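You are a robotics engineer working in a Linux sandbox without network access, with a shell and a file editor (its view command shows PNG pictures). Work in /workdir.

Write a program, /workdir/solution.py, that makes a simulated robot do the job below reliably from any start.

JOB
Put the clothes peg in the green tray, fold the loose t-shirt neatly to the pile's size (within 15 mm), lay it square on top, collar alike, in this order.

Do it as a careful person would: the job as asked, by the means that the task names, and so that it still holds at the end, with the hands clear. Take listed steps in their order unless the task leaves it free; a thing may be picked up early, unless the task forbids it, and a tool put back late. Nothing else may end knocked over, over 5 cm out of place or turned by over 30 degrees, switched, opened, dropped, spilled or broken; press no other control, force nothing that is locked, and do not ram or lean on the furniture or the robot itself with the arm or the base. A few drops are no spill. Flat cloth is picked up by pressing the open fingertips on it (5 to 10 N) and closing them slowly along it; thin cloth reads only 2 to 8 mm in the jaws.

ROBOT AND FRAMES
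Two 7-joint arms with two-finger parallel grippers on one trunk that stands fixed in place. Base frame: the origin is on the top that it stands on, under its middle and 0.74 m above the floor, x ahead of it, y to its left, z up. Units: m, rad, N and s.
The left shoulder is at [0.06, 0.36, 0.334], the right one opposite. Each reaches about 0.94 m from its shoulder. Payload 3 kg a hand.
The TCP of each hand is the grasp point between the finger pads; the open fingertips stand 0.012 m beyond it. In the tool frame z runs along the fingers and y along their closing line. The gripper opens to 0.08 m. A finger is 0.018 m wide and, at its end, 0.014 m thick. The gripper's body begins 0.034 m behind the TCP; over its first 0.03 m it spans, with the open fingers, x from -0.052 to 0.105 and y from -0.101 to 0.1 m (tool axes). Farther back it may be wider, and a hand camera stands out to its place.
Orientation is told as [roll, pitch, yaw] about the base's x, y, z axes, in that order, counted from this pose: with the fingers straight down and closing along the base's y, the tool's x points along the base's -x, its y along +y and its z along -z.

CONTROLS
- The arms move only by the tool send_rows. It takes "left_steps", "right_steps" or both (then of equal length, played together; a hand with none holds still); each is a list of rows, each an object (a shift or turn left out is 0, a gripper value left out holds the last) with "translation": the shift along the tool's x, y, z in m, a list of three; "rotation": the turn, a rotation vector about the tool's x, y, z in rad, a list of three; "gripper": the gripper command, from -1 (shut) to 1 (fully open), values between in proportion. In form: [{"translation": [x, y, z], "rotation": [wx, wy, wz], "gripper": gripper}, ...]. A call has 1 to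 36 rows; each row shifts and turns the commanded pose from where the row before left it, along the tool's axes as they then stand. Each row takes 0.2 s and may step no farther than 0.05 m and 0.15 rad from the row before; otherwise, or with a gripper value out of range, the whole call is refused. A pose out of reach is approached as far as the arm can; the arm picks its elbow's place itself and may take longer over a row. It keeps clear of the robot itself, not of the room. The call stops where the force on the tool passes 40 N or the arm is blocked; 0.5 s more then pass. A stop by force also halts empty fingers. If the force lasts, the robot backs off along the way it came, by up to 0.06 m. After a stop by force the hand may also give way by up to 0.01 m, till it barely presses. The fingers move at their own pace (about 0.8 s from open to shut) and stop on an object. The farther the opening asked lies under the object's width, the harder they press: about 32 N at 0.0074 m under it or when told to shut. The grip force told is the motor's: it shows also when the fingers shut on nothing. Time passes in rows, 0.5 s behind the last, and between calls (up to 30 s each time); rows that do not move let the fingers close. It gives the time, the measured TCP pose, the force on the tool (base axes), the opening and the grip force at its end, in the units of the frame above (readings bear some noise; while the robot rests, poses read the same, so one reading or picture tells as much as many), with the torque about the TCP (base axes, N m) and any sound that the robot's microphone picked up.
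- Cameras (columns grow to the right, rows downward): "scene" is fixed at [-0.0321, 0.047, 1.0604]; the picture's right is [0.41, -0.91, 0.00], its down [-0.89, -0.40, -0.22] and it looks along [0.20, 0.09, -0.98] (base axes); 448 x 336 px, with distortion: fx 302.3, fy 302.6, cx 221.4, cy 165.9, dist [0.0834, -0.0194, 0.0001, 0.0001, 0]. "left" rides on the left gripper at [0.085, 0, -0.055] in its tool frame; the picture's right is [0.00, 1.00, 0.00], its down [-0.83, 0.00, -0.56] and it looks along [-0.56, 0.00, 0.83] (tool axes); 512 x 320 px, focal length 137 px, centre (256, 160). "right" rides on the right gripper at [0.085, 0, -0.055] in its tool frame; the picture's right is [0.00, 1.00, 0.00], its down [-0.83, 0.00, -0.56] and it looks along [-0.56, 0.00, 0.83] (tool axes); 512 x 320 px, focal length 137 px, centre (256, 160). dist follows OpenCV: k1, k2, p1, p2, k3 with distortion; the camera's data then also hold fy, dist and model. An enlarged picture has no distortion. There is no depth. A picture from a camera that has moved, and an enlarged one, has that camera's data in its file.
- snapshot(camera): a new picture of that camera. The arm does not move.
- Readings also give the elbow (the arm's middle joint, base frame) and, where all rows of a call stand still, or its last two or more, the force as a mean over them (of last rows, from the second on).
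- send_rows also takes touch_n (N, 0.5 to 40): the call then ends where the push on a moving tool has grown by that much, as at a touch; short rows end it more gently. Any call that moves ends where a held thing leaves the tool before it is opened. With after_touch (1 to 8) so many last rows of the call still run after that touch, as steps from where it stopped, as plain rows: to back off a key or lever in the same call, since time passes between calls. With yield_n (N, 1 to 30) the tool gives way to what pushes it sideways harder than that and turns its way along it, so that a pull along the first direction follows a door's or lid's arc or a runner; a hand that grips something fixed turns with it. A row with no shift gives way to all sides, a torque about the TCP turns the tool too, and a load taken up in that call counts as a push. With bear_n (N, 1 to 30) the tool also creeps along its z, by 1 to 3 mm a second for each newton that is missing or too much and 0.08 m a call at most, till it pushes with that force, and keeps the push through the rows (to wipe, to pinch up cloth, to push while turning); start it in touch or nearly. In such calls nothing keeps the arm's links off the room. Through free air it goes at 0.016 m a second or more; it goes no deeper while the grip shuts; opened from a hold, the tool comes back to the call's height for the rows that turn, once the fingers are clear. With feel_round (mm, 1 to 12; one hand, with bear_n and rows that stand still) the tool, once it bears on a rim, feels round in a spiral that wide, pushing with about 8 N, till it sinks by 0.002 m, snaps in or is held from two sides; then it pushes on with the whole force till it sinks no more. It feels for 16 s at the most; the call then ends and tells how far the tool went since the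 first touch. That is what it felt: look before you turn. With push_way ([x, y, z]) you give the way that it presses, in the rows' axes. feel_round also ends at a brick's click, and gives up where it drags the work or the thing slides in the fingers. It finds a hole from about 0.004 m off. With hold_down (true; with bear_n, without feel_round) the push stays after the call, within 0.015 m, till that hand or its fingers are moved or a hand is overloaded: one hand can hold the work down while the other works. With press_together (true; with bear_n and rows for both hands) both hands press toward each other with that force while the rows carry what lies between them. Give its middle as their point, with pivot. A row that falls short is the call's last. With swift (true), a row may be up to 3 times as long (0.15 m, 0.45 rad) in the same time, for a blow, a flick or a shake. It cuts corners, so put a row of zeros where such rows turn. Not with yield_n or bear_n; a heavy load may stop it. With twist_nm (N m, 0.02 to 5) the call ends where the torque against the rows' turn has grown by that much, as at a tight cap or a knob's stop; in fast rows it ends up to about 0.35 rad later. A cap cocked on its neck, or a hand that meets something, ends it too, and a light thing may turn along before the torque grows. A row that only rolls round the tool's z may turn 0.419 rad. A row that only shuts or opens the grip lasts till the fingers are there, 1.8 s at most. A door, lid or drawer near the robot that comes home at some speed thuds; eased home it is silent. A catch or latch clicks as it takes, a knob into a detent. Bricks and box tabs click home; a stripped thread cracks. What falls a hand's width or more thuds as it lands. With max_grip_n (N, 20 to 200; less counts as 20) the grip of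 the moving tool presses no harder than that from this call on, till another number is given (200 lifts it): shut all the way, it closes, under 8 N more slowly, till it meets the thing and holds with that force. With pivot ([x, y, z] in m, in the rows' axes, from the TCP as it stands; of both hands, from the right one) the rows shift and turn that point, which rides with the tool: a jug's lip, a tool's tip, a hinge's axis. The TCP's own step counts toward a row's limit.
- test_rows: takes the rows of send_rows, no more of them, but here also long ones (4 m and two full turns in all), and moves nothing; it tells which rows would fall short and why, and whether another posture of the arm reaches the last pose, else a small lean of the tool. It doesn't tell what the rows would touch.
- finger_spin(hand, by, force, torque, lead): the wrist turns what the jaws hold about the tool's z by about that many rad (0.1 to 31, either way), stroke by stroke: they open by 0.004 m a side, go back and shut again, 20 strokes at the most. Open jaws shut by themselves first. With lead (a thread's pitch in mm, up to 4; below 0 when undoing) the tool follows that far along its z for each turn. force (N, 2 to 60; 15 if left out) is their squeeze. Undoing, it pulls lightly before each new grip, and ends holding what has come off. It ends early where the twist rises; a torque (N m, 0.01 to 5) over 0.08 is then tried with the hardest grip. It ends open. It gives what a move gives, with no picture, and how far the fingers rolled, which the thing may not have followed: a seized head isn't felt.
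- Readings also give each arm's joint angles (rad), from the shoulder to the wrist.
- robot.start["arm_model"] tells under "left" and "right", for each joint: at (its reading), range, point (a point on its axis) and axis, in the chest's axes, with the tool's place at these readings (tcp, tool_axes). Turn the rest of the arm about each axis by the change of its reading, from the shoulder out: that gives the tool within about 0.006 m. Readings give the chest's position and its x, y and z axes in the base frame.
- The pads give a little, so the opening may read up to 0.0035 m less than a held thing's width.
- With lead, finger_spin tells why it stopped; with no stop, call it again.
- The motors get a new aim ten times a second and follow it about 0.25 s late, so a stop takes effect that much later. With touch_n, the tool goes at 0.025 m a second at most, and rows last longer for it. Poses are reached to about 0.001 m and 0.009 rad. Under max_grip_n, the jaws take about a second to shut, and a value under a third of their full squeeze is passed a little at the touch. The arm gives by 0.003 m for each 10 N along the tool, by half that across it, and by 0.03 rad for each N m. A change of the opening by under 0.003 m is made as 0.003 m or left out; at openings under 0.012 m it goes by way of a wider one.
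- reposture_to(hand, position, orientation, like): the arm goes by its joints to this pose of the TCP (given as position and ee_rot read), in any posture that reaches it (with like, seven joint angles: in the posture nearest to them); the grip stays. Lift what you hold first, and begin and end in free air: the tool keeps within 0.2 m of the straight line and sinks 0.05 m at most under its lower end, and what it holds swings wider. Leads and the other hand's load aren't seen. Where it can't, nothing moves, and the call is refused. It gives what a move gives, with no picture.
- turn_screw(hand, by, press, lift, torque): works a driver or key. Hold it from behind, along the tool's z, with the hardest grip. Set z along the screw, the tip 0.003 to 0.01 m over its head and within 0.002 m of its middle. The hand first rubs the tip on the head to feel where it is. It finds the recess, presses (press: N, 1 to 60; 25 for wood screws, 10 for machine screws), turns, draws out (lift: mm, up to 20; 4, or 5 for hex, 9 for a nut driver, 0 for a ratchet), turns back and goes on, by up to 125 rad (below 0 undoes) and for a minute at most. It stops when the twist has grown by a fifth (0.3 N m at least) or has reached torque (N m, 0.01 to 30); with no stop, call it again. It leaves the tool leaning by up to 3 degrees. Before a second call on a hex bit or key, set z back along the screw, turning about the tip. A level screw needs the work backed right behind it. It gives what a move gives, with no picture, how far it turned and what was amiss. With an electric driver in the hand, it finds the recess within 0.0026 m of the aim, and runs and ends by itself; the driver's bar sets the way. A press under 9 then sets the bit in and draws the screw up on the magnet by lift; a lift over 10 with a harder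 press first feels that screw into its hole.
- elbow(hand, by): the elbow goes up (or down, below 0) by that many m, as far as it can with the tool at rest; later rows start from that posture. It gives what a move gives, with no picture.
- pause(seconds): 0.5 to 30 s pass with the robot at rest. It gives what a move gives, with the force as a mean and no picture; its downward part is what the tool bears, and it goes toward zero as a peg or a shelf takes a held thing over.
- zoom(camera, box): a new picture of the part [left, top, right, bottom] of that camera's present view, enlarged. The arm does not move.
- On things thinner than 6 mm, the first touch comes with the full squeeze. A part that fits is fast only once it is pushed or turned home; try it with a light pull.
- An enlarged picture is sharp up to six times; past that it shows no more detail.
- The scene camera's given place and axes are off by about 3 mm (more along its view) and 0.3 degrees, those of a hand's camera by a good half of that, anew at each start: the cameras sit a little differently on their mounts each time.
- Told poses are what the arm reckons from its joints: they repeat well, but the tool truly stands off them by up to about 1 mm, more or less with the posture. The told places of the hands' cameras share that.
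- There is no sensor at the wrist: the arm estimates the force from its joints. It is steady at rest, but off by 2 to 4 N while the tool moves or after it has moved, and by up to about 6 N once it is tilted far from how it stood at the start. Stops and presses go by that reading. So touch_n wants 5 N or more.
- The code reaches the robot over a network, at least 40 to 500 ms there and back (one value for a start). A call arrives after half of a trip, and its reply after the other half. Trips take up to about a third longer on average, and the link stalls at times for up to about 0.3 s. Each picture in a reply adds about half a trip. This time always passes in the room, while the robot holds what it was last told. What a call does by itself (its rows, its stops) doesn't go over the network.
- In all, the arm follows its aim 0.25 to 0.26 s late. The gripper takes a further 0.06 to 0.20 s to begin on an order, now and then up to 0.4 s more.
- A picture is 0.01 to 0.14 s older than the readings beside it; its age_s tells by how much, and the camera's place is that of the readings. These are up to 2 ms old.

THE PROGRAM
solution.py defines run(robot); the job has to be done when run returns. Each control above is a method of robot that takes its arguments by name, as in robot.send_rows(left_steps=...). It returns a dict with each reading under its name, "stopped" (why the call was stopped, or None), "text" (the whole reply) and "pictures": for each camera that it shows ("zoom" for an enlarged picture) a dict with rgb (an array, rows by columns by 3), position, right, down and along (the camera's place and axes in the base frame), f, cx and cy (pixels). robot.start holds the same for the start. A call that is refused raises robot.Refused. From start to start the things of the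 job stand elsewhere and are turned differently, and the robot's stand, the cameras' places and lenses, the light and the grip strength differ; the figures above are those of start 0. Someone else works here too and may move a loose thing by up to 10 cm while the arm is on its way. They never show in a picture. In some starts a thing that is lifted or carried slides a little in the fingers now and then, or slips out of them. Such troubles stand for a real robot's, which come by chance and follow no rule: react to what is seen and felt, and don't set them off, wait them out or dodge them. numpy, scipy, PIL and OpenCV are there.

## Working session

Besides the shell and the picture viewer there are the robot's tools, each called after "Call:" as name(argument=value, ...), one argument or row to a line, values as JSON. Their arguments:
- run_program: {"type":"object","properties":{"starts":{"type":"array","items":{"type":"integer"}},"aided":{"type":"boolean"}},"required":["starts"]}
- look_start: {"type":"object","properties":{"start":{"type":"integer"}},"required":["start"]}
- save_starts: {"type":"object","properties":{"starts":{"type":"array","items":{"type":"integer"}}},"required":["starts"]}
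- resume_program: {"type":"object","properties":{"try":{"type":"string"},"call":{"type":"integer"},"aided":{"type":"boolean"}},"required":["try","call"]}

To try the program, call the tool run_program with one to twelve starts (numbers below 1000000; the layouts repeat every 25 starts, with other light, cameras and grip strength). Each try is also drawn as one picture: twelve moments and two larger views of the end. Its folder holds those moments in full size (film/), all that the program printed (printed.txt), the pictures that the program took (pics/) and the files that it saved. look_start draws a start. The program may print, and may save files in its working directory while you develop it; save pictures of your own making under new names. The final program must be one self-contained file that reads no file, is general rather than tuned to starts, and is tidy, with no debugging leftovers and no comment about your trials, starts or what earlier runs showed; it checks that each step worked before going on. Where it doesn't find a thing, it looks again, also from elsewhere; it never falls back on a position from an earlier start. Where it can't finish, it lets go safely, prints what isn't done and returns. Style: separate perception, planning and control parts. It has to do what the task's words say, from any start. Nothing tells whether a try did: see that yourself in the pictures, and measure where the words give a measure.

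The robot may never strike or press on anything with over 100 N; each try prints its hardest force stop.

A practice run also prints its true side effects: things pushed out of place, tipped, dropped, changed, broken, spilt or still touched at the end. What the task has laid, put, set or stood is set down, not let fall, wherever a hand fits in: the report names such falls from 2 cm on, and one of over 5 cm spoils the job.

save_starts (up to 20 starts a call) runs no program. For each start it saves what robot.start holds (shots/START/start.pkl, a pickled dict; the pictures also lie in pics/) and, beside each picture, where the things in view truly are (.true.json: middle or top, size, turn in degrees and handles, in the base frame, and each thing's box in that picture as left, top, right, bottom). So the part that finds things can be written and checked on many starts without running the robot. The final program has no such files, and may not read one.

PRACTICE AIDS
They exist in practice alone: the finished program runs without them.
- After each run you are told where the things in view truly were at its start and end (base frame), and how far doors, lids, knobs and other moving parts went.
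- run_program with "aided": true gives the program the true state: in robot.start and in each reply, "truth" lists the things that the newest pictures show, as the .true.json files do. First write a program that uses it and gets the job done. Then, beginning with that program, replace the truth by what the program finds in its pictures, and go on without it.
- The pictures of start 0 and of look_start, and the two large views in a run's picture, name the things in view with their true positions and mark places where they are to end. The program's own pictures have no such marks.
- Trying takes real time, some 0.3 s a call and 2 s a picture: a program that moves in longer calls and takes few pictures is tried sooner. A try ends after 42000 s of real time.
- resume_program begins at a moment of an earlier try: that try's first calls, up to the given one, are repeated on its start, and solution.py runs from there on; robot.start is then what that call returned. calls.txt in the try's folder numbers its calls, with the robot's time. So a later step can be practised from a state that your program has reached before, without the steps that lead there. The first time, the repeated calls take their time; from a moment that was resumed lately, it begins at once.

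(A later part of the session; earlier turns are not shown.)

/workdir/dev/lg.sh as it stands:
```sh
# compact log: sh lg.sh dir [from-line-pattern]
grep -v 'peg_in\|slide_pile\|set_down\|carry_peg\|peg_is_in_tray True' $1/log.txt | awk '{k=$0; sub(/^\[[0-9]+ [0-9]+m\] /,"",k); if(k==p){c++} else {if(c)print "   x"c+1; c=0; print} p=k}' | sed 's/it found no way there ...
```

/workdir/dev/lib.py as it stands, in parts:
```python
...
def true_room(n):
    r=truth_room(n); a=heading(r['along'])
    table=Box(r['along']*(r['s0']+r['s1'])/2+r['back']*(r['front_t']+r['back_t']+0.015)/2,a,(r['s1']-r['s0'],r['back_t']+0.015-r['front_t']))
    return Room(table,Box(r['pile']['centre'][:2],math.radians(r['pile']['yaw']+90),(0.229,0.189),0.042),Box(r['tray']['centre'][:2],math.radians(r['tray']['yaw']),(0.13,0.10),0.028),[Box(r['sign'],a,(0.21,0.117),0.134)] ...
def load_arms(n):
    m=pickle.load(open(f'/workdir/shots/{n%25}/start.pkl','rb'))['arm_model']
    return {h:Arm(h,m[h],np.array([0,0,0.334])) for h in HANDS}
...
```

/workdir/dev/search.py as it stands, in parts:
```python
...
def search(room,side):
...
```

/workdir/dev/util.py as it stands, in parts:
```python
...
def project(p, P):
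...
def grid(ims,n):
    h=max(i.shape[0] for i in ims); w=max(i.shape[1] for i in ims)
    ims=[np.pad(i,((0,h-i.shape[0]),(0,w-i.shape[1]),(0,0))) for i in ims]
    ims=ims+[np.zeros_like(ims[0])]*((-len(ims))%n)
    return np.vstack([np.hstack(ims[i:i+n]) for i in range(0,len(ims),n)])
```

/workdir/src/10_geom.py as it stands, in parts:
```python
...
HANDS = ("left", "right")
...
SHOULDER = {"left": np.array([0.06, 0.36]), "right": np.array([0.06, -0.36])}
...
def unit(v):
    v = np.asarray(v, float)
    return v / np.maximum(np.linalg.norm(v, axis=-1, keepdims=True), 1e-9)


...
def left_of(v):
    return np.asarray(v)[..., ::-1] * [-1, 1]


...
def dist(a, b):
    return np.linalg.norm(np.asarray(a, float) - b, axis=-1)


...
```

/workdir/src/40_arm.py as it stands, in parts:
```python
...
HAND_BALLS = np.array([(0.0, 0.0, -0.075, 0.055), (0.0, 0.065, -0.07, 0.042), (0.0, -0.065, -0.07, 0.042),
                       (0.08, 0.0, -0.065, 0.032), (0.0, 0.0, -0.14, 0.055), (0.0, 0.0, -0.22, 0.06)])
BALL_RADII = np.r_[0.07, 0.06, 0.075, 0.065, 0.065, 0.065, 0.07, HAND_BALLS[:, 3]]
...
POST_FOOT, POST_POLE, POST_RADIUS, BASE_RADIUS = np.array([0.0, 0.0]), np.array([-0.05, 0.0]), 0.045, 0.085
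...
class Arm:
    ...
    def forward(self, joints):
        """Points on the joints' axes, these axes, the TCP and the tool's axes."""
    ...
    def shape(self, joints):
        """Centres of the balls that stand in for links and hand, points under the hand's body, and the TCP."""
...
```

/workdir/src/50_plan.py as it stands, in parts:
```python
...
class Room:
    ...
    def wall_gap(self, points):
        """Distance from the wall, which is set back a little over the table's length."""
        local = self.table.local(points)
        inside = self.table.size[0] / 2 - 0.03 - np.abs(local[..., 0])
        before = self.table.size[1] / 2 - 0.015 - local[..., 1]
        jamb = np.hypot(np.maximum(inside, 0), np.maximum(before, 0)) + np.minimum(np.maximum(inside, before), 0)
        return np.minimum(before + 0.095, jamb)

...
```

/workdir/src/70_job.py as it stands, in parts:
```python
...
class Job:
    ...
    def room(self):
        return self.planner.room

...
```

View /workdir/dev/a.png

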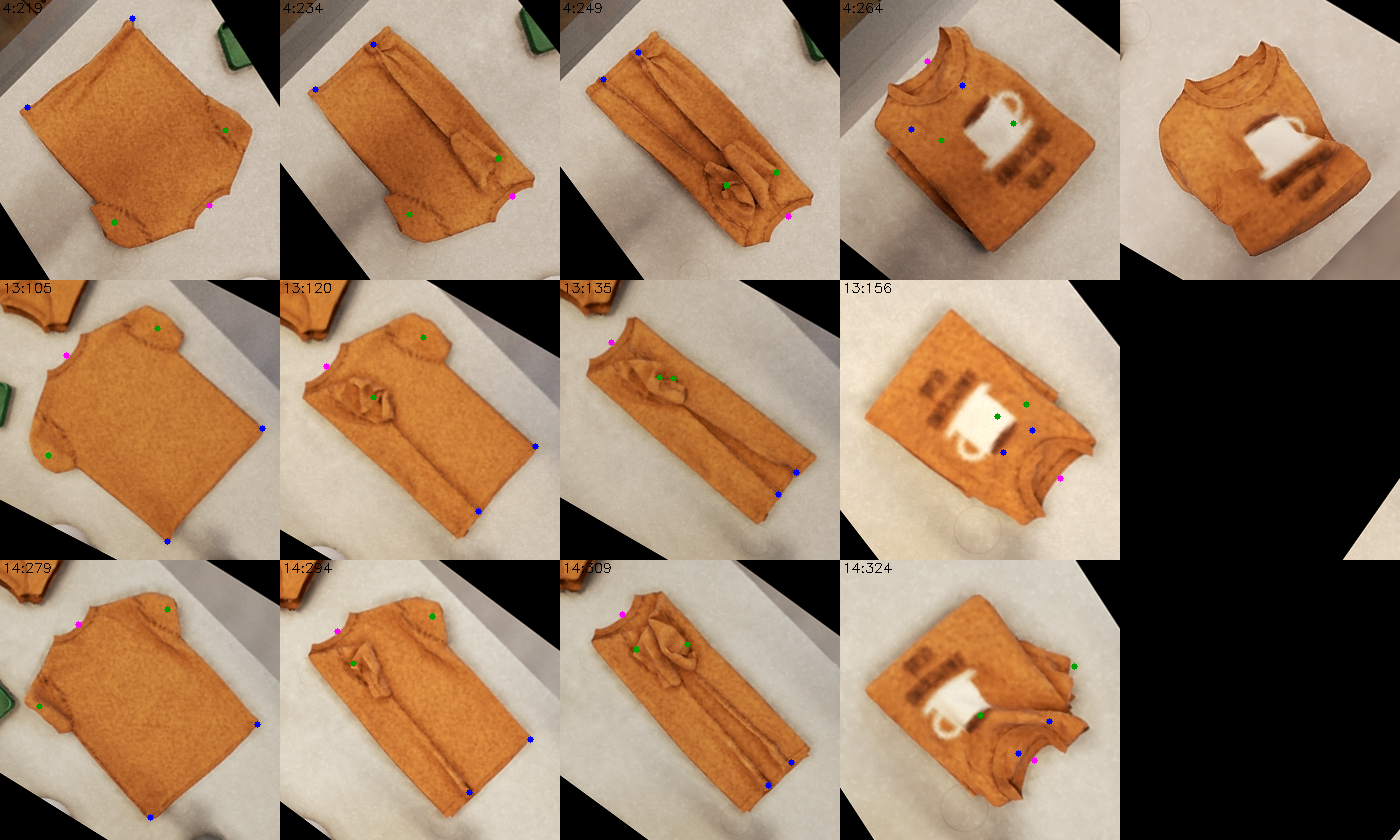

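```bash
cd /workdir/runs; echo "-- 0 collision"; sed -n '/^#201 /,/^#207 /p' 031_start0/calllog.txt | cut -c1-250; echo "-- 11"; sed -n '1,/^#8 /p' 031_start11/calllog.txt | grep -v snapshot | cut -c1-200;  echo "-- 19"; sed -n '/^#39 /,/^#46 /p' 031_start19/calllog.txt | grep -v 'TRUTH\|route' | cut -c1-200; grep route 031_start19/calllog.txt | head -4; for s in 12 17; do echo == $s; W=120 sh ../dev/lg.sh 031_start$s | tail -n 14; done
```

```text
-- 0 collision
#201 send_rows 5 cpu 0.0 real 17.7s t=473.8
    left p=[0.0525, 0.1712, 0.0267] rot=[-0.333, -0.028, 3.134] F=[0.4, 0.2, -1.2] w=0.0185 g=0.2 J=[2.855, 0.265, -0.937, 3.033, 0.925, 0.433, -2.185]
    right p=[0.3089, 0.29, 0.0608] rot=[-0.197, -0.002, -2.705] F=[1.6, -0.6, 0.9] w=0.0182 g=0.0 J=[1.276, 0.773, -0.093, 1.691, 0.384, 0.574, -2.677]
    TEXT left hand out of reach, approached as far as the arm can: row 1 (row 1: joint 1, 4 at its end (1 is at the shoulder); short by 0.035 m and 0.0 rad) | hardest press of base, trunk or arm so far: 41 N
[201 71m] < lay_by_hem laid
#202 send_rows 7 cpu 0.0 real 11.7s t=474.6
    left p=[0.0522, 0.1696, 0.0267] rot=[-0.335, -0.028, 3.134] F=[1.2, 0.1, 0.2] w=0.0185 g=0.0 J=[2.854, 0.267, -0.935, 3.028, 0.922, 0.436, -2.183]
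    TEXT left hand out of reach, approached as far as the arm can: row 1 (row 1: joint 1, 4 at its end (1 is at the shoulder); short by 0.026 m and 0.0 rad) | hardest press of base, trunk or arm so far: 41 N
#203 send_rows 4 cpu 0.0 real 21.3s t=476.0
    right p=[0.3095, 0.2902, 0.2003] rot=[-0.196, -0.002, -2.705] F=[1.1, 0.7, 1.2] w=0.0182 g=0.1 J=[1.314, 0.531, -0.154, 1.707, 0.312, 0.799, -2.597]
    TEXT hardest press of base, trunk or arm so far: 41 N
#204 reposture_to right cpu 0.1 real 70.0s t=480.3
    right p=[0.4466, -0.5242, 0.3002] rot=[0.002, 0.005, -0.403] F=[0.8, -0.1, 1.4] w=0.0182 g=0.0 J=[-0.382, -0.346, -0.019, 2.524, -0.005, 0.967, 0.007]
    TEXT hardest press of base, trunk or arm so far: 41 N
#205 reposture_to left cpu 0.0 real 48.8s t=483.1
[205 73m] STOPPED reposture_to stopped (left hand): the force on the tool passed its limit at 43 N (the readings are from after the stop); the commanded pose is now the measured one
    left p=[0.089, 0.1301, 0.0193] rot=[-0.211, -0.023, -2.288] F=[-0.2, 1.2, 1.6] w=0.0182 g=0.1 J=[1.871, 0.216, -0.222, 2.955, 1.222, 0.246, -1.862]
    TEXT hardest press of base, trunk or arm so far: 41 N | stopped (left hand): the force on the tool passed its limit at 43 N (the readings are from after the stop); the commanded pose is now the measured one
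#206 reposture_to left cpu 0.0 real 29.5s t=486.4
    left p=[0.2938, 0.036, 0.3] rot=[0.004, -0.002, -1.536] F=[-1.3, 1.8, -0.1] w=0.0185 g=0.1 J=[0.939, -0.415, 0.007, 2.588, 0.0, 0.965, -0.592]
    TEXT hardest press of base, trunk or arm so far: 41 N
#207 reposture_to left cpu 0.0 real 1.5s t=488.5
-- 11
#1 send_rows 15 cpu 0.0 real 2.6s t=3.5
    left p=[0.3229, 0.497, 0.3232] rot=[-0.002, -0.001, 1.576] F=[-0.4, 1.6, -0.2] w=0.08 g=0.0 J=[-0.541, -0.829, 0.058, 2.812, 0.045, 1.155, 1.054]
    right p=[0.5869, 0.0854, 0.2845] rot=[0.002, 0.004, -0.571] F=[-2.3, 1.3, 2.3] w=0.08 g=0.0 J=[0.698, 0.476, 0.002, 1.524, 0.002, 1.14, 1.271]
#4 send_rows 20 cpu 0.0 real 3.1s t=8.3
    left p=[0.323, 0.497, 0.3238] rot=[-0.004, -0.004, -0.284] F=[0.1, 0.4, 0.3] w=0.08 g=0.0 J=[-0.113, -0.873, -0.342, 2.8, -0.272, 1.196, -0.52]
    right p=[0.5868, 0.0844, 0.284] rot=[-0.002, 0.007, 1.501] F=[-0.7, -0.6, 0.3] w=0.08 g=0.0 J=[0.452, 0.496, 0.311, 1.522, -0.168, 1.152, -0.703]
#7 send_rows 23 cpu 0.0 real 1.6s t=10.8
[7 0m] STOPPED send_rows stopped in row 5 (left hand): the arm was blocked (forearm on something outside); the commanded pose is now the measured one
    left p=[0.3226, 0.4973, 0.3234] rot=[-0.005, -0.005, -0.602] F=[-1.4, -0.5, -1.3] w=0.08 g=0.1 J=[-0.087, -0.878, -0.367, 2.8, -0.293, 1.204, -0.822]
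    right p=[0.5873, 0.0847, 0.2842] rot=[-0.003, 0.007, 1.8] F=[-0.6, 0.7, 2.1] w=0.08 g=0.0 J=[0.417, 0.503, 0.356, 1.522, -0.194, 1.15, -0.988]
    TEXT the left forearm leant on something, up to 22 N | stopped in row 5 (left hand): the arm was blocked (forearm on something outside); the commanded pose is now the measured one
-- 19
#39 zoom left cpu 0.0 real 0.7s t=None
[39 1m] < peg_in Box([0.124 0.195],-162,[0.074 0.011])
[39 1m] > carry_peg  Box([0.124 0.195],-162,[0.074 0.011])
[39 1m] choose [-0.01, -0.017, -0.032, -0.015, -0.028, -0.021] 12 {'left': ([0.124, 0.195], [0.365, 0.478])}
#40 reposture_to left cpu 6.9 real 6.2s t=75.7
    left p=[0.1239, 0.1949, 0.1378] rot=[0.424, 0.91, 0.424] F=[0.9, 0.4, 2.2] w=0.0348 g=0.1 J=[1.082, -0.148, -0.4, 2.937, 0.468, 1.244, 0.559]
#41 reposture_to right cpu 0.0 real 1.9s t=77.9
    right p=[0.4805, -0.3602, 0.3] rot=[0.002, 0.001, -0.004] F=[2.5, 0.4, 1.0] w=0.0352 g=0.0 J=[-0.007, -0.346, 0.005, 2.525, 0.003, 0.963, 0.0]
#42 snapshot left cpu 0.0 real 0.7s t=None
#43 zoom left cpu 0.0 real 0.7s t=None
[43 2m] < peg_in Box([0.123 0.197],-163,[0.074 0.011])
#44 send_rows 6 cpu 0.1 real 1.3s t=79.9
    left p=[0.1237, 0.1952, 0.1055] rot=[0.327, 0.688, 0.37] F=[0.9, -0.2, 2.3] w=0.0348 g=0.0 J=[0.447, -0.199, 0.41, 3.03, 0.641, 1.028, 0.532]
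    TEXT left hand out of reach, approached as far as the arm can: row 3 (row 3: joint 4 at its end (1 is at the shoulder); short by 0.005 m and 0.035 rad)
#45 send_rows 1 cpu 0.0 real 0.8s t=80.9
    left p=[0.1237, 0.1953, 0.1054] rot=[0.327, 0.688, 0.37] F=[0.9, -0.1, 2.3] w=0.0396 g=0.0 J=[0.449, -0.199, 0.408, 3.03, 0.639, 1.026, 0.534]
[45 2m] ! carry_peg the fingers got no hold of the peg
[45 2m] > set_down  [0.343 0.157]
#46 send_rows 1 cpu 0.0 real 1.1s t=81.9
    route choose l.limit@2/5:-0.016 l.reach@1/5:-0.015
    route choose l.reach@1/5:-0.032 l.limit@2/5:-0.023
    route choose l.reach@2/5:-0.023 l.limit@2/5:-0.018
    route choose l.limit@2/5:-0.013 l.reach@1/5:-0.005
== 12
[244 90m] C([.333 .135],area .134,print False) hem ([.557 .247],[.275 .383])
[244 90m] flat? False Shape(Box([.42 .318],247,[. .])) neck [ .411 -. ] sides [.155 .154 .186 .158 .16 .229]
[244 90m] > HEM
[244 90m] choose [.009] 1 {L: ([.286, .367], [.28, .359]), R: ([.537, .246], [.537, .239])}
[249 91m] shut {L: .0027, R: .0032}
[251 94m] ! lay_by_hem what was carried did not get to its place
[256 96m] TRANSIT .0 {L: array([.238, .274, .035, .126, .541, .001]), R: array([ .5 , .161, .2 , -.056, -.102, 2.938])} 
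[258 97m] TRANSIT -.004 {L: array([.238, .274, .035, .126, .541, .001]), R: array([ .499, .162, .279, -.057, -.102, 2.94
[259 97m] TRANSIT -.012 {L: array([.238, .274, .035, .126, .541, .001]), R: array([ .499, .162, .279, -.057, -.102, 2.94
[260 97m] TRANSIT -.02 {L: array([.238, .274, .035, .126, .541, .001]), R: array([ .499, .162, .279, -.057, -.102, 2.941
[261 97m] ! lay_flat the arms found no free way
[261 97m] ! fold_shirt the arms found no free way
[261 97m] GAVE UP the arms found no free way
[265 98m] END
== 17
[215 78m] shut {L: .0021, R: .0}
[219 80m] shut {R: .0035}
[229 83m] C([.333 .149],area .076,print False)
[229 83m] choose [.0, -.012] 2 {L: ([.343, -.041], [.465, .312]), R: ([.207, .006], [.329, .359])}
[235 84m] shut {L: .0024, R: .0024}
[241 89m] reposture_to REFUSED 
 x5
[243 89m] TRANSIT .0 {L: array([ .441, .237, .3 , -.002, .004, -.314]), R: array([ .287, .415, .201, -.15 , .079, 2.751]
[245 89m] STOPPED send_rows stopped in row 2 (R hand): the arm was blocked; 
[245 89m] reposture_to REFUSED 
 x7
[246 89m] ! fold_shirt the arms found no free way
[246 89m] GAVE UP the arms found no free way
[248 89m] END
```

```bash
cd /workdir/runs; echo "-- 0"; sed -n '/^#196 /,/^#201 /p' 031_start0/calllog.txt | cut -c1-230; echo "-- 12"; sed -n '/^#249 /,/^#257 /p' 031_start12/calllog.txt | cut -c1-230; echo "-- 17"; sed -n '/^#236 /,/^#246 /p' 031_start17/calllog.txt | grep -v REFUSED| cut -c1-230; for s in 031_start*; do echo $s $(grep -h TEXT $s/calllog.txt | grep -o 'the [a-z]* [a-z ]* leant on[^|]*\|hardest press[^|]*\|[a-z]* hand out of reach\|kept clear[^|]*\|thud[^|]*' | sort | uniq -c | tr -s ' ' | tr '\n' ';' | cut -c1-260); done
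```

```text
-- 0
#196 send_rows 5 cpu 0.0 real 162.3s t=449.7
    left p=[0.1261, 0.0818, 0.0164] rot=[-0.002, -0.161, 1.667] F=[-0.2, 0.1, 0.3] w=0.0027 g=31.8 J=[1.328, 0.246, -0.019, 2.913, -0.168, 0.141, -3.142]
    right p=[0.2759, -0.1528, 0.0171] rot=[0.002, -0.136, 2.091] F=[0.7, -1.1, 10.4] w=0.0063 g=6.2 J=[0.773, 0.307, 0.188, 2.78, 1.52, 0.068, -2.658]
    TEXT hardest press of base, trunk or arm so far: 41 N
[196 63m] shut {'left': 0.0027, 'right': 0.0063}
    route move l.limit@8/8:0.000 l.foot@8/8:0.006
#197 send_rows 36 cpu 1.2 real 182.6s t=458.8
    left p=[0.2376, -0.199, 0.4691] rot=[0.239, 0.75, 2.917] F=[0.5, 0.6, 2.2] w=0.0025 g=32.0 J=[1.033, -0.204, 0.304, 2.143, -0.724, 0.731, -1.674]
    right p=[0.5074, -0.1509, 0.4679] rot=[-0.361, 0.043, -2.841] F=[-0.6, -0.2, 0.6] w=0.0022 g=31.9 J=[0.703, -0.274, -0.351, 2.044, 0.276, 1.3, -3.154]
    TEXT hardest press of base, trunk or arm so far: 41 N
#198 send_rows 27 cpu 0.0 real 108.9s t=464.8
    left p=[0.0667, 0.1398, 0.0219] rot=[-0.333, -0.028, 3.133] F=[0.9, 0.5, -0.4] w=0.0025 g=31.7 J=[1.166, 0.173, 0.29, 3.0, -0.202, 0.314, -1.492]
    right p=[0.3235, 0.2591, 0.0218] rot=[-0.195, -0.003, -2.705] F=[-0.9, -0.5, 4.7] w=0.0022 g=32.0 J=[1.23, 0.803, -0.072, 1.759, 0.431, 0.485, -2.766]
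    TEXT hardest press of base, trunk or arm so far: 41 N
#199 send_rows 1 cpu 0.0 real 101.0s t=470.3
    left p=[0.0669, 0.1397, 0.0221] rot=[-0.333, -0.028, 3.135] F=[0.7, 1.0, -0.4] w=0.0185 g=0.1 J=[1.164, 0.173, 0.291, 3.0, -0.201, 0.316, -1.492]
    right p=[0.3229, 0.2597, 0.0222] rot=[-0.197, -0.002, -2.705] F=[-0.9, -0.1, 5.8] w=0.018 g=0.1 J=[1.23, 0.803, -0.07, 1.759, 0.431, 0.485, -2.765]
    TEXT hardest press of base, trunk or arm so far: 41 N
#200 send_rows 3 cpu 0.0 real 50.5s t=472.7
    left p=[0.0526, 0.171, 0.022] rot=[-0.332, -0.028, 3.135] F=[0.3, 0.5, 0.5] w=0.0185 g=0.0 J=[2.653, 0.244, -0.754, 3.032, 0.888, 0.379, -2.164]
    right p=[0.3093, 0.2909, 0.0215] rot=[-0.194, 0.0, -2.707] F=[1.4, -0.8, 4.9] w=0.0185 g=0.4 J=[1.272, 0.859, -0.084, 1.653, 0.407, 0.529, -2.695]
    TEXT hardest press of base, trunk or arm so far: 41 N
#201 send_rows 5 cpu 0.0 real 17.7s t=473.8
-- 12
#249 send_rows 5 cpu 0.0 real 41.5s t=580.6
    left p=[0.2861, 0.3669, 0.018] rot=[0.002, 0.391, -0.021] F=[1.0, -1.6, 4.4] w=0.0027 g=41.2 J=[-0.03, 0.201, -0.002, 2.946, -0.058, 0.386, 0.005]
    right p=[0.5378, 0.245, 0.0162] rot=[0.005, -0.058, 2.78] F=[1.9, -1.2, 2.5] w=0.0032 g=41.3 J=[0.845, 1.196, 0.082, 0.976, -0.028, 0.995, -1.888]
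[249 91m] shut {'left': 0.0027, 'right': 0.0032}
#250 send_rows 36 cpu 0.6 real 75.2s t=589.3
    left p=[0.1982, 0.1849, 0.2004] rot=[0.209, 0.639, -0.094] F=[0.5, 0.0, 0.3] w=0.0026 g=41.2 J=[0.208, -0.426, 0.565, 2.803, 0.361, 1.401, 0.298]
    right p=[0.4535, 0.0655, 0.1996] rot=[-0.227, -0.316, -2.868] F=[0.4, -1.2, -1.3] w=0.0031 g=40.6 J=[0.665, 0.349, 0.072, 1.943, 0.367, 1.065, -2.859]
#251 send_rows 8 cpu 0.0 real 80.6s t=594.0
    left p=[0.2395, 0.2733, 0.1083] rot=[0.162, 0.66, -0.03] F=[0.8, -1.3, 0.5] w=0.0026 g=40.6 J=[1.716, -0.834, -1.602, 2.836, -0.749, 1.314, 0.941]
    right p=[0.5001, 0.1624, 0.0986] rot=[-0.068, -0.234, -2.91] F=[0.8, -0.5, -0.1] w=0.0031 g=41.3 J=[0.576, 0.812, 0.321, 1.492, -0.054, 1.023, -2.515]
    TEXT left hand out of reach, approached as far as the arm can: row 4 (row 4: the arm would meet the other arm; short by 0.014 m and 0.017 rad)
[251 94m] ! lay_by_hem what was carried did not get to its place
[251 94m] > set_down  [0.343 0.157]
#252 send_rows 2 cpu 0.1 real 76.0s t=596.7
    left p=[0.2396, 0.2734, 0.0353] rot=[0.126, 0.541, 0.002] F=[0.8, 1.0, -0.2] w=0.0026 g=40.9 J=[1.695, -1.323, -1.916, 2.815, -1.325, 1.494, 1.229]
    right p=[0.4999, 0.1617, 0.0339] rot=[-0.054, -0.102, -2.843] F=[2.9, -2.7, -1.1] w=0.0031 g=40.4 J=[0.625, 0.874, 0.267, 1.573, -0.154, 0.782, -2.52]
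#253 send_rows 1 cpu 0.0 real 22.4s t=598.0
    left p=[0.2387, 0.2739, 0.0353] rot=[0.126, 0.541, 0.002] F=[-0.5, 1.3, -0.7] w=0.0347 g=0.0 J=[1.693, -1.321, -1.918, 2.819, -1.325, 1.494, 1.229]
    right p=[0.5, 0.1616, 0.0338] rot=[-0.054, -0.102, -2.843] F=[3.4, -2.9, -1.1] w=0.035 g=0.1 J=[0.623, 0.874, 0.267, 1.573, -0.152, 0.782, -2.52]
#254 send_rows 5 cpu 0.0 real 9.4s t=599.0
    left p=[0.2387, 0.2739, 0.0353] rot=[0.126, 0.541, 0.002] F=[-0.5, 1.3, -0.7] w=0.0347 g=0.1 J=[1.693, -1.321, -1.918, 2.819, -1.325, 1.494, 1.229]
    TEXT left hand out of reach, approached as far as the arm can: row 1 (row 1: the arm would meet the robot's body; short by 0.045 m and 0.0 rad)
#255 send_rows 7 cpu 0.0 real 32.3s t=601.9
    right p=[0.5004, 0.1618, 0.2013] rot=[-0.058, -0.101, 2.939] F=[1.1, 0.9, -1.8] w=0.035 g=0.0 J=[0.621, 0.559, 0.265, 1.644, -0.028, 0.955, -2.072]
#256 send_rows 6 cpu 0.0 real 10.3s t=602.9
    left p=[0.2387, 0.2739, 0.0353] rot=[0.126, 0.541, 0.002] F=[-0.5, 1.3, -0.7] w=0.0347 g=0.0 J=[1.693, -1.321, -1.918, 2.819, -1.325, 1.494, 1.229]
    TEXT left hand out of reach, approached as far as the arm can: row 1 (row 1: the arm would meet the robot's body; short by 0.045 m and 0.0 rad)
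[256 96m] TRANSIT 0.0 {'left': array([0.238, 0.274, 0.035, 0.126, 0.541, 0.001]), 'right': array([ 0.5  ,  0.161,  0.2  , -0.056, -0.102,  2.938])} {'left': array([ 0.364,  0.109,  0.479,  0.   ,  0.25 , -0.69 ]), 'right': array([
#257 send_rows 6 cpu 0.1 real 9.5s t=603.9
-- 17
#236 send_rows 20 cpu 0.7 real 134.7s t=549.6
    left p=[0.4634, 0.3131, 0.0413] rot=[-0.021, -0.427, 2.717] F=[-0.6, -1.8, 0.3] w=0.0024 g=33.9 J=[-0.536, 0.492, 0.644, 2.368, -0.579, 0.885, -2.974]
    right p=[0.3279, 0.3591, 0.0414] rot=[-0.079, 0.328, -2.81] F=[0.5, -2.0, 2.3] w=0.0024 g=33.9 J=[1.321, 0.977, -0.113, 1.417, -0.251, 0.503, -2.011]
    TEXT hardest press of base, trunk or arm so far: 44 N
#237 send_rows 1 cpu 0.0 real 35.4s t=550.9
    left p=[0.4631, 0.3127, 0.0417] rot=[-0.023, -0.427, 2.717] F=[-1.0, -1.7, 0.4] w=0.0196 g=0.1 J=[-0.536, 0.49, 0.646, 2.37, -0.578, 0.885, -2.974]
    right p=[0.3279, 0.3588, 0.041] rot=[-0.079, 0.33, -2.81] F=[0.0, -1.4, 2.6] w=0.0206 g=0.0 J=[1.321, 0.977, -0.115, 1.417, -0.251, 0.501, -2.009]
    TEXT hardest press of base, trunk or arm so far: 44 N
#238 send_rows 3 cpu 0.0 real 34.1s t=552.3
    left p=[0.4759, 0.3511, 0.0416] rot=[-0.021, -0.427, 2.718] F=[1.3, -1.7, 0.1] w=0.0196 g=0.1 J=[-0.579, 0.496, 0.611, 2.342, -0.6, 0.894, -3.042]
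    right p=[0.3413, 0.3965, 0.0409] rot=[-0.077, 0.328, -2.81] F=[-1.4, -1.0, 2.5] w=0.0206 g=0.2 J=[1.295, 1.122, -0.084, 1.136, -0.234, 0.639, -2.047]
    TEXT hardest press of base, trunk or arm so far: 44 N
#239 send_rows 5 cpu 0.0 real 75.6s t=555.7
    left p=[0.5319, 0.3311, 0.1557] rot=[-0.159, -0.438, 2.873] F=[0.6, -2.4, -0.7] w=0.0196 g=0.0 J=[0.333, 0.271, -0.202, 2.175, -0.182, 1.119, -3.204]
    right p=[0.2863, 0.4149, 0.1567] rot=[-0.138, 0.08, -3.033] F=[-1.8, 0.7, 1.6] w=0.0206 g=0.0 J=[1.222, 0.974, 0.115, 1.061, -0.14, 0.955, -1.904]
    TEXT hardest press of base, trunk or arm so far: 44 N
#240 send_rows 1 cpu 0.0 real 1.3s t=556.6
    left p=[0.532, 0.3318, 0.1997] rot=[-0.157, -0.436, 2.871] F=[0.2, -0.4, -1.2] w=0.0196 g=0.0 J=[0.332, 0.19, -0.199, 2.155, -0.192, 1.216, -3.215]
    TEXT hardest press of base, trunk or arm so far: 44 N
#241 send_rows 5 cpu 0.0 real 1.7s t=558.9
    right p=[0.2865, 0.4151, 0.2007] rot=[-0.148, 0.079, 2.747] F=[-0.7, 0.2, 1.8] w=0.0206 g=0.0 J=[1.138, 0.963, 0.302, 0.986, -0.386, 1.1, -1.299]
    TEXT hardest press of base, trunk or arm so far: 44 N
#242 reposture_to left cpu 0.1 real 4.3s t=564.8
    left p=[0.4091, 0.2473, 0.3197] rot=[0.0, 0.246, -0.314] F=[1.4, -1.6, 0.7] w=0.0196 g=0.2 J=[0.276, -0.389, 0.035, 2.47, 0.012, 1.306, -0.014]
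    TEXT hardest press of base, trunk or arm so far: 44 N
#243 reposture_to left cpu 0.1 real 1.1s t=566.9
    left p=[0.4409, 0.2366, 0.2994] rot=[-0.002, 0.005, -0.316] F=[-0.7, -0.3, 0.6] w=0.0196 g=0.1 J=[0.276, -0.408, 0.035, 2.581, 0.019, 0.972, -0.017]
    TEXT hardest press of base, trunk or arm so far: 44 N
[243 89m] TRANSIT 0.0 {'left': array([ 0.441,  0.237,  0.3  , -0.002,  0.004, -0.314]), 'right': array([ 0.287,  0.415,  0.201, -0.15 ,  0.079,  2.751])} {'left': array([ 0.409,  0.247,  0.32 , -0.   ,  0.25 , -0.313]), 'right': a
#244 send_rows 4 cpu 0.1 real 1.8s t=569.5
    left p=[0.5897, 0.2377, 0.3016] rot=[0.0, 0.004, -0.316] F=[-0.2, -0.3, 0.3] w=0.0196 g=0.1 J=[0.232, 0.021, -0.005, 2.124, 0.0, 1.0, -0.089]
    TEXT hardest press of base, trunk or arm so far: 44 N
#245 send_rows 5 cpu 0.0 real 1.7s t=571.9
[245 89m] STOPPED send_rows stopped in row 2 (right hand): the arm was blocked; the commanded pose is now the measured one
    right p=[0.2755, 0.4124, 0.1886] rot=[-0.119, 0.082, 2.777] F=[-1.8, 0.7, 1.7] w=0.0206 g=0.1 J=[1.066, 1.004, 0.464, 0.986, -0.532, 1.141, -1.264]
    TEXT the right forearm leant on something, up to 22 N | hardest press of base, trunk or arm so far: 44 N | stopped in row 2 (right hand): the arm was blocked; the commanded pose is now the measured one
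#246 reposture_to left cpu 0.1 real 1.7s t=575.6
031_start0 276 hardest press of base, trunk or arm so far: 41 N; 3 hardest press of base, trunk or arm so far: 41 N ; 4 left hand out of reach; 1 the left forearm leant on something, up to 41 N ;
031_start10
031_start11 1 the left forearm leant on something, up to 22 N ;
031_start12 9 left hand out of reach; 3 right hand out of reach;
031_start13 1 left hand out of reach;
031_start14 261 hardest press of base, trunk or arm so far: 35 N; 2 hardest press of base, trunk or arm so far: 35 N ; 6 left hand out of reach; 1 right hand out of reach; 1 the left forearm leant on something, up to 25 N ; 1 the left forearm leant on something, up to 36
031_start17 190 hardest press of base, trunk or arm so far: 44 N; 7 hardest press of base, trunk or arm so far: 44 N ; 2 right hand out of reach; 1 the left forearm leant on something, up to 15 N ; 1 the left forearm leant on something, up to 24 N ; 1 the left forearm le
031_start19 8 left hand out of reach;
031_start2
031_start4 1 left hand out of reach;
031_start6 2 left hand out of reach;
031_start8
```

```bash
cd /workdir/dev && cat > calls.py <<'E'
import re,numpy as np
def parse(d):
    """list of calls: n,name,text, state of both arms after"""
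    out=[]; st={}
    for l in open(d+'/calllog.txt'):
        if l.startswith('#'):
            st=dict(st); out.append(dict(n=int(l.split()[0][1:]),name=l.split()[1],arg=l.split()[2],text='',st=st,moved=[]))
        m=re.match(r'\s+(left|right) p=(\[.*?\]) rot=(\[.*?\]) F=(\[.*?\]) w=(\S+) g=(\S+) J=(\[.*?\])',l)
        if m: st[m[1]]=dict(p=np.array(eval(m[2])),rot=np.array(eval(m[3])),F=np.array(eval(m[4])),w=float(m[5]),J=np.array(eval(m[7]))); out[-1]['moved'].append(m[1])
        if l.startswith('    TEXT'): out[-1]['text']=re.sub(r'\|? ?hardest press[^|]*','',l[9:].strip())
    return out
E
cat > ev.py <<'E'
from lib import *
from calls import parse
for d in sorted(glob.glob(f'/workdir/runs/{sys.argv[1]}_start*')):
    s=int(d.split('start')[1]); C=parse(d); arms=load_arms(s); room=true_room(s)
    for i,c in enumerate(C):
        if re.search(sys.argv[2],c['text']) if (re:=__import__('re')) else 0:
            print(s,c['n'],c['name'],c['arg'],c['text'][:150])
            if len(sys.argv)>3:
              for h in c['moved']:
                for k in (i-1,i):
                    q=C[k]['st'][h]['J']; b,_,t=arms[h].shape(q); w=room.wall_gap(b[:,:2])-BALL_RADII
                    print('     ',h[0],t,q,'wall %.3f@%d'%(w.min(),w.argmin()),'pole %.3f'%(dist(b[:,:2],POST_POLE)-BALL_RADII).min())
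E
python ev.py 031 leant 1 | cut -c1-170; python ev.py 031 'out of reach' | sed 's/hand out of reach, approached as far as the arm can//; s/(1 is at the shoulder)//' | cut -c1-140
```

```text
0 7 send_rows 23 the left forearm leant on something, up to 41 N | stopped in row 20 (left hand): the arm was blocked (forearm on something outside); the commanded pos
      l [0.353 0.493 0.362] [-0.353 -0.752 -0.063  2.667 -0.044  1.229 -0.541] wall 0.111@1 pole 0.238
      l [0.353 0.493 0.362] [ 0.033 -0.812 -0.387  2.656 -0.291  1.274 -2.178] wall 0.034@1 pole 0.296
      r [0.554 0.078 0.28 ] [ 0.473  0.398  0.293  1.679 -0.133  1.084 -0.723] wall 0.671@0 pole 0.295
      r [0.554 0.077 0.279] [ 0.251  0.435  0.552  1.684 -0.251  1.087 -2.386] wall 0.688@0 pole 0.318
11 7 send_rows 23 the left forearm leant on something, up to 22 N | stopped in row 5 (left hand): the arm was blocked (forearm on something outside); the commanded pose
      l [0.323 0.497 0.324] [-0.113 -0.873 -0.342  2.8   -0.272  1.196 -0.52 ] wall 0.045@2 pole 0.275
      l [0.322 0.497 0.323] [-0.087 -0.878 -0.367  2.8   -0.293  1.204 -0.822] wall 0.039@2 pole 0.279
      r [0.587 0.084 0.284] [ 0.452  0.496  0.311  1.522 -0.168  1.152 -0.703] wall 0.653@0 pole 0.303
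      r [0.587 0.085 0.284] [ 0.417  0.503  0.356  1.522 -0.194  1.15  -0.988] wall 0.657@0 pole 0.307
14 4 send_rows 20 the left forearm leant on something, up to 36 N | stopped in row 19 (left hand): the arm was blocked (forearm on something outside); the commanded pos
      l [0.341 0.496 0.267] [-0.258 -0.695 -0.204  2.876 -0.162  0.956  1.114] wall 0.099@1 pole 0.259
      l [0.341 0.496 0.267] [ 0.016 -0.766 -0.497  2.869 -0.401  1.002 -0.384] wall 0.039@2 pole 0.293
      r [0.485 0.013 0.296] [ 0.656  0.089  0.065  2.054 -0.007  1.     1.295] wall 0.614@0 pole 0.273
      r [0.485 0.013 0.295] [ 0.567  0.087  0.157  2.061 -0.017  0.99  -0.538] wall 0.615@0 pole 0.275
14 7 send_rows 24 the left forearm leant on something, up to 25 N | stopped in row 4 (left hand): the arm was blocked (forearm on something outside); the commanded pose
      l [0.341 0.496 0.267] [ 0.016 -0.766 -0.497  2.869 -0.401  1.002 -0.384] wall 0.039@2 pole 0.293
      l [0.34  0.496 0.266] [ 0.017 -0.766 -0.503  2.869 -0.401  1.004 -0.66 ] wall 0.038@2 pole 0.293
      r [0.485 0.013 0.295] [ 0.567  0.087  0.157  2.061 -0.017  0.99  -0.538] wall 0.615@0 pole 0.275
      r [0.485 0.012 0.295] [ 0.553  0.087  0.169  2.061 -0.017  0.99  -0.796] wall 0.615@0 pole 0.275
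17 4 send_rows 20 the left forearm leant on something, up to 44 N | stopped in row 20 (left hand): the arm was blocked (forearm on something outside); the commanded pos
      l [0.343 0.511 0.278] [-0.283 -0.682 -0.215  2.836 -0.161  0.983  1.11 ] wall 0.105@2 pole 0.255
      l [0.342 0.511 0.277] [ 0.016 -0.75  -0.517  2.82  -0.403  1.047 -0.494] wall 0.041@2 pole 0.293
      r [0.483 0.036 0.296] [ 0.695  0.131  0.059  1.998 -0.007  1.016  1.297] wall 0.615@0 pole 0.268
      r [0.483 0.036 0.296] [ 0.571  0.129  0.19   2.005 -0.037  1.007 -0.653] wall 0.618@0 pole 0.272
17 7 send_rows 23 the left forearm leant on something, up to 24 N | stopped in row 5 (left hand): the arm was blocked (forearm on something outside); the commanded pose
      l [0.342 0.511 0.277] [ 0.016 -0.75  -0.517  2.82  -0.403  1.047 -0.494] wall 0.041@2 pole 0.293
      l [0.342 0.511 0.277] [ 0.024 -0.754 -0.525  2.82  -0.412  1.049 -0.771] wall 0.039@2 pole 0.294
      r [0.483 0.036 0.296] [ 0.571  0.129  0.19   2.005 -0.037  1.007 -0.653] wall 0.618@0 pole 0.272
      r [0.483 0.037 0.296] [ 0.552  0.129  0.209  2.005 -0.038  1.004 -0.932] wall 0.618@0 pole 0.273
17 125 send_rows 36 the left forearm leant on something, up to 15 N | stopped in row 27 (left hand): the arm was blocked; the commanded pose is now the measured one
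      l [0.614 0.197 0.013] [ 0.244  0.651  0.038  2.063 -0.058  0.435 -2.95 ] wall 0.289@0 pole 0.329
      l [0.317 0.473 0.423] [ 0.4   -0.693 -0.695  2.299 -0.113  1.902 -2.508] wall 0.014@1 pole 0.337
      r [0.181 0.191 0.018] [1.18  0.625 0.147 2.103 0.332 0.457 1.185] wall 0.382@10 pole 0.148
      r [0.028 0.126 0.424] [ 1.183 -0.178  0.175  2.105  0.744  1.457  0.813] wall 0.339@8 pole 0.087
17 126 send_rows 9 the left forearm leant on something, up to 37 N | stopped in row 1 (left hand): the arm was blocked; the commanded pose is now the measured one
      l [0.317 0.473 0.423] [ 0.4   -0.693 -0.695  2.299 -0.113  1.902 -2.508] wall 0.014@1 pole 0.337
      l [0.317 0.473 0.422] [ 0.339 -0.661 -0.653  2.299 -0.096  1.897 -2.546] wall 0.026@1 pole 0.329
      r [0.028 0.126 0.424] [ 1.183 -0.178  0.175  2.105  0.744  1.457  0.813] wall 0.339@8 pole 0.087
      r [0.029 0.126 0.424] [ 1.183 -0.178  0.173  2.105  0.745  1.456  0.812] wall 0.340@8 pole 0.087
17 245 send_rows 5 the right forearm leant on something, up to 22 N | stopped in row 2 (right hand): the arm was blocked; the commanded pose is now the measured one
      r [0.287 0.415 0.202] [ 1.138  0.963  0.302  0.986 -0.386  1.1   -1.299] wall 0.314@9 pole 0.153
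      r [0.275 0.413 0.188] [ 1.066  1.004  0.464  0.986 -0.532  1.141 -1.264] wall 0.305@9 pole 0.163
17 246 reposture_to left the left upper arm leant on something, up to 5 N 
      l [0.59  0.238 0.302] [ 0.232  0.021 -0.005  2.124  0.     1.    -0.089] wall 0.194@0 pole 0.307
      l [0.409 0.247 0.32 ] [ 0.3   -0.391  0.014  2.471  0.003  1.307 -0.003] wall 0.094@1 pole 0.303
0 140 send_rows 3 left : row 3 (row 3: the arm would meet the robot's body; short by 0.004 m and 0.0 rad) 
0 145 send_rows 3 left : row 3 (row 3: the arm would meet the robot's body; short by 0.006 m and 0.0 rad) 
0 201 send_rows 5 left : row 1 (row 1: joint 1, 4 at its end ; short by 0.035 m and 0.0 rad) 
0 202 send_rows 7 left : row 1 (row 1: joint 1, 4 at its end ; short by 0.026 m and 0.0 rad) 
12 133 send_rows 6 right : row 4 (row 4: the arm is stretched; short by 0.008 m and 0.052 rad)
12 145 send_rows 30 right : row 6 (row 6: the arm would meet the other arm; short by 0.04 m and 0.052 rad)
12 237 send_rows 3 right : row 3 (row 3: the arm is stretched; short by 0.008 m and 0.0 rad)
12 251 send_rows 8 left : row 4 (row 4: the arm would meet the other arm; short by 0.014 m and 0.017 rad)
12 254 send_rows 5 left : row 1 (row 1: the arm would meet the robot's body; short by 0.045 m and 0.0 rad)
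12 256 send_rows 6 left : row 1 (row 1: the arm would meet the robot's body; short by 0.045 m and 0.0 rad)
12 257 send_rows 6 left : row 1 (row 1: the arm would meet the robot's body; short by 0.045 m and 0.0 rad)
12 259 send_rows 6 left : row 1 (row 1: the arm would meet the robot's body; short by 0.045 m and 0.0 rad)
12 260 send_rows 6 left : row 1 (row 1: the arm would meet the robot's body; short by 0.045 m and 0.0 rad)
12 261 send_rows 6 left : row 1 (row 1: the arm would meet the robot's body; short by 0.045 m and 0.0 rad)
12 263 send_rows 6 left : row 1 (row 1: the arm would meet the robot's body; short by 0.045 m and 0.0 rad)
12 265 send_rows 6 left : row 1 (row 1: the arm would meet the robot's body; short by 0.045 m and 0.0 rad)
13 148 send_rows 5 left : row 3 (row 3: the arm would meet the other arm; short by 0.013 m and 0.017 rad)
14 144 send_rows 3 right : row 3 (row 3: the arm is stretched; short by 0.011 m and 0.0 rad) 
14 177 send_rows 3 left : row 3 (row 3: the arm would meet the other arm; short by 0.012 m and 0.035 rad) 
14 178 send_rows 2 left : row 1 (row 1: the arm would meet the other arm; short by 0.033 m and 0.0 rad) 
14 230 send_rows 23 left : row 20 (row 20: the arm would meet the other arm; short by 0.02 m and 0.017 rad) 
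14 231 send_rows 2 left : row 1 (row 1: the arm would meet the other arm; short by 0.034 m and 0.087 rad) 
14 318 send_rows 4 left : row 1 (row 1: the arm would meet the other arm; short by 0.029 m and 0.0 rad) 
14 319 send_rows 4 left : row 1 (row 1: the arm would meet the other arm; short by 0.025 m and 0.0 rad) 
17 188 send_rows 3 right : row 3 (row 3: the arm is stretched; short by 0.011 m and 0.0 rad) 
17 189 send_rows 4 right : row 3 (row 3: the arm is stretched; short by 0.022 m and 0.052 rad) 
19 31 send_rows 7 left : row 4 (row 4: the arm would meet the robot's body; short by 0.006 m and 0.052 rad)
19 44 send_rows 6 left : row 3 (row 3: joint 4 at its end ; short by 0.005 m and 0.035 rad)
19 57 send_rows 6 left : row 3 (row 3: joint 4 at its end ; short by 0.005 m and 0.035 rad)
19 70 send_rows 7 left : row 4 (row 4: joint 4 at its end ; short by 0.009 m and 0.087 rad)
19 130 send_rows 7 left : row 3 (row 3: the arm would meet the robot's body; short by 0.006 m and 0.052 rad)
19 143 send_rows 7 left : row 3 (row 3: joint 4 at its end ; short by 0.004 m and 0.035 rad)
19 156 send_rows 6 left : row 3 (row 3: joint 4 at its end ; short by 0.009 m and 0.07 rad)
19 169 send_rows 5 left : row 4 (row 4: the arm would meet the robot's body; short by 0.015 m and 0.087 rad)
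4 151 send_rows 36 left : row 7 (row 7: the arm would meet the other arm; short by 0.012 m and 0.035 rad)
6 171 send_rows 5 left : row 1 (row 1: joint 4 at its end ; short by 0.006 m and 0.0 rad)
6 172 send_rows 6 left : row 1 (row 1: joint 4 at its end ; short by 0.023 m and 0.0 rad)
```

```bash
cd /workdir/dev && cat > balls.py <<'E'
from lib import *
import util
def shape2(arm,q):
    p,ax,tcp,tool=arm.forward(q); return p,ax,tcp,tool
ims=[]
for n in (0,4,5,14):
    S=pickle.load(open(f'/workdir/shots/{n}/start.pkl','rb')); arms=load_arms(n); pic=S['pictures']['scene']; im=cv2.resize(pic['rgb'][:,:,::-1],None,fx=1.5,fy=1.5,interpolation=cv2.INTER_CUBIC)
    for h in HANDS:
        q=np.array(S[h+'_joint angles']); p,ax,tcp,tool=arms[h].forward(q)
        if n==0: print(h); print(np.c_[p,ax]); print(tcp)
        side=lambda i: ax[i]*np.sign(ax[i]@np.r_[left_of(tcp[:2]-SHOULDER[h]),0])
        B=[(p[1]+s*0.07*side(1),0.06) for s in (1,-1)]+[(p[1]+s*(p[2]-p[1]),0.058) for s in (0.4,0.75)]+[(p[3]+s*0.056*side(3),0.058) for s in (1,-1)]
        f=unit(ax[4]*np.sign(ax[4]@(p[5]-p[3])))
        B+=[(p[5]-0.27*f,0.058),(p[5]-0.2*f+0.03*side(5),0.05),(p[5]-0.1*f+0.075*side(5),0.045),(p[5]+0.075*side(5),0.055),(p[5],0.055)]
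        B+=[(tcp+tool@b[:3],b[3]) for b in HAND_BALLS]
        for c,r in B:
            u,v=util.project(pic,c); d=(c-pic['position'])@pic['along']; cv2.circle(im,(int(u*1.5),int(v*1.5)),int(1.5*pic['f']*r/d),(255,0,0) if h=='left' else (0,0,255),1)
    ims.append(im)
cv2.imwrite('a.png',grid(ims,2))
E
python balls.py
```

```text
left
[[ 0.06   0.36   0.334  0.     0.    -1.   ]
 [ 0.06   0.36   0.334 -0.392  0.92   0.   ]
 [-0.139  0.275  0.564  0.63   0.269 -0.729]
 [-0.084  0.3    0.621 -0.404  0.915 -0.012]
 [ 0.272  0.457  0.569 -0.863 -0.376  0.337]
 [ 0.272  0.457  0.569 -0.4    0.917 -0.   ]
 [ 0.353  0.492  0.462  0.     0.001  1.   ]]
[0.353 0.492 0.362]
right
[[ 0.06  -0.36   0.334  0.     0.     1.   ]
 [ 0.06  -0.36   0.334 -0.612  0.791  0.   ]
 [ 0.154 -0.287  0.627  0.298  0.23   0.926]
 [ 0.211 -0.236  0.596 -0.666  0.745  0.029]
 [ 0.49   0.018  0.486  0.647  0.597 -0.475]
 [ 0.49   0.018  0.486 -0.677  0.736  0.002]
 [ 0.554  0.078  0.379 -0.002  0.    -1.   ]]
[0.554 0.078 0.279]
```

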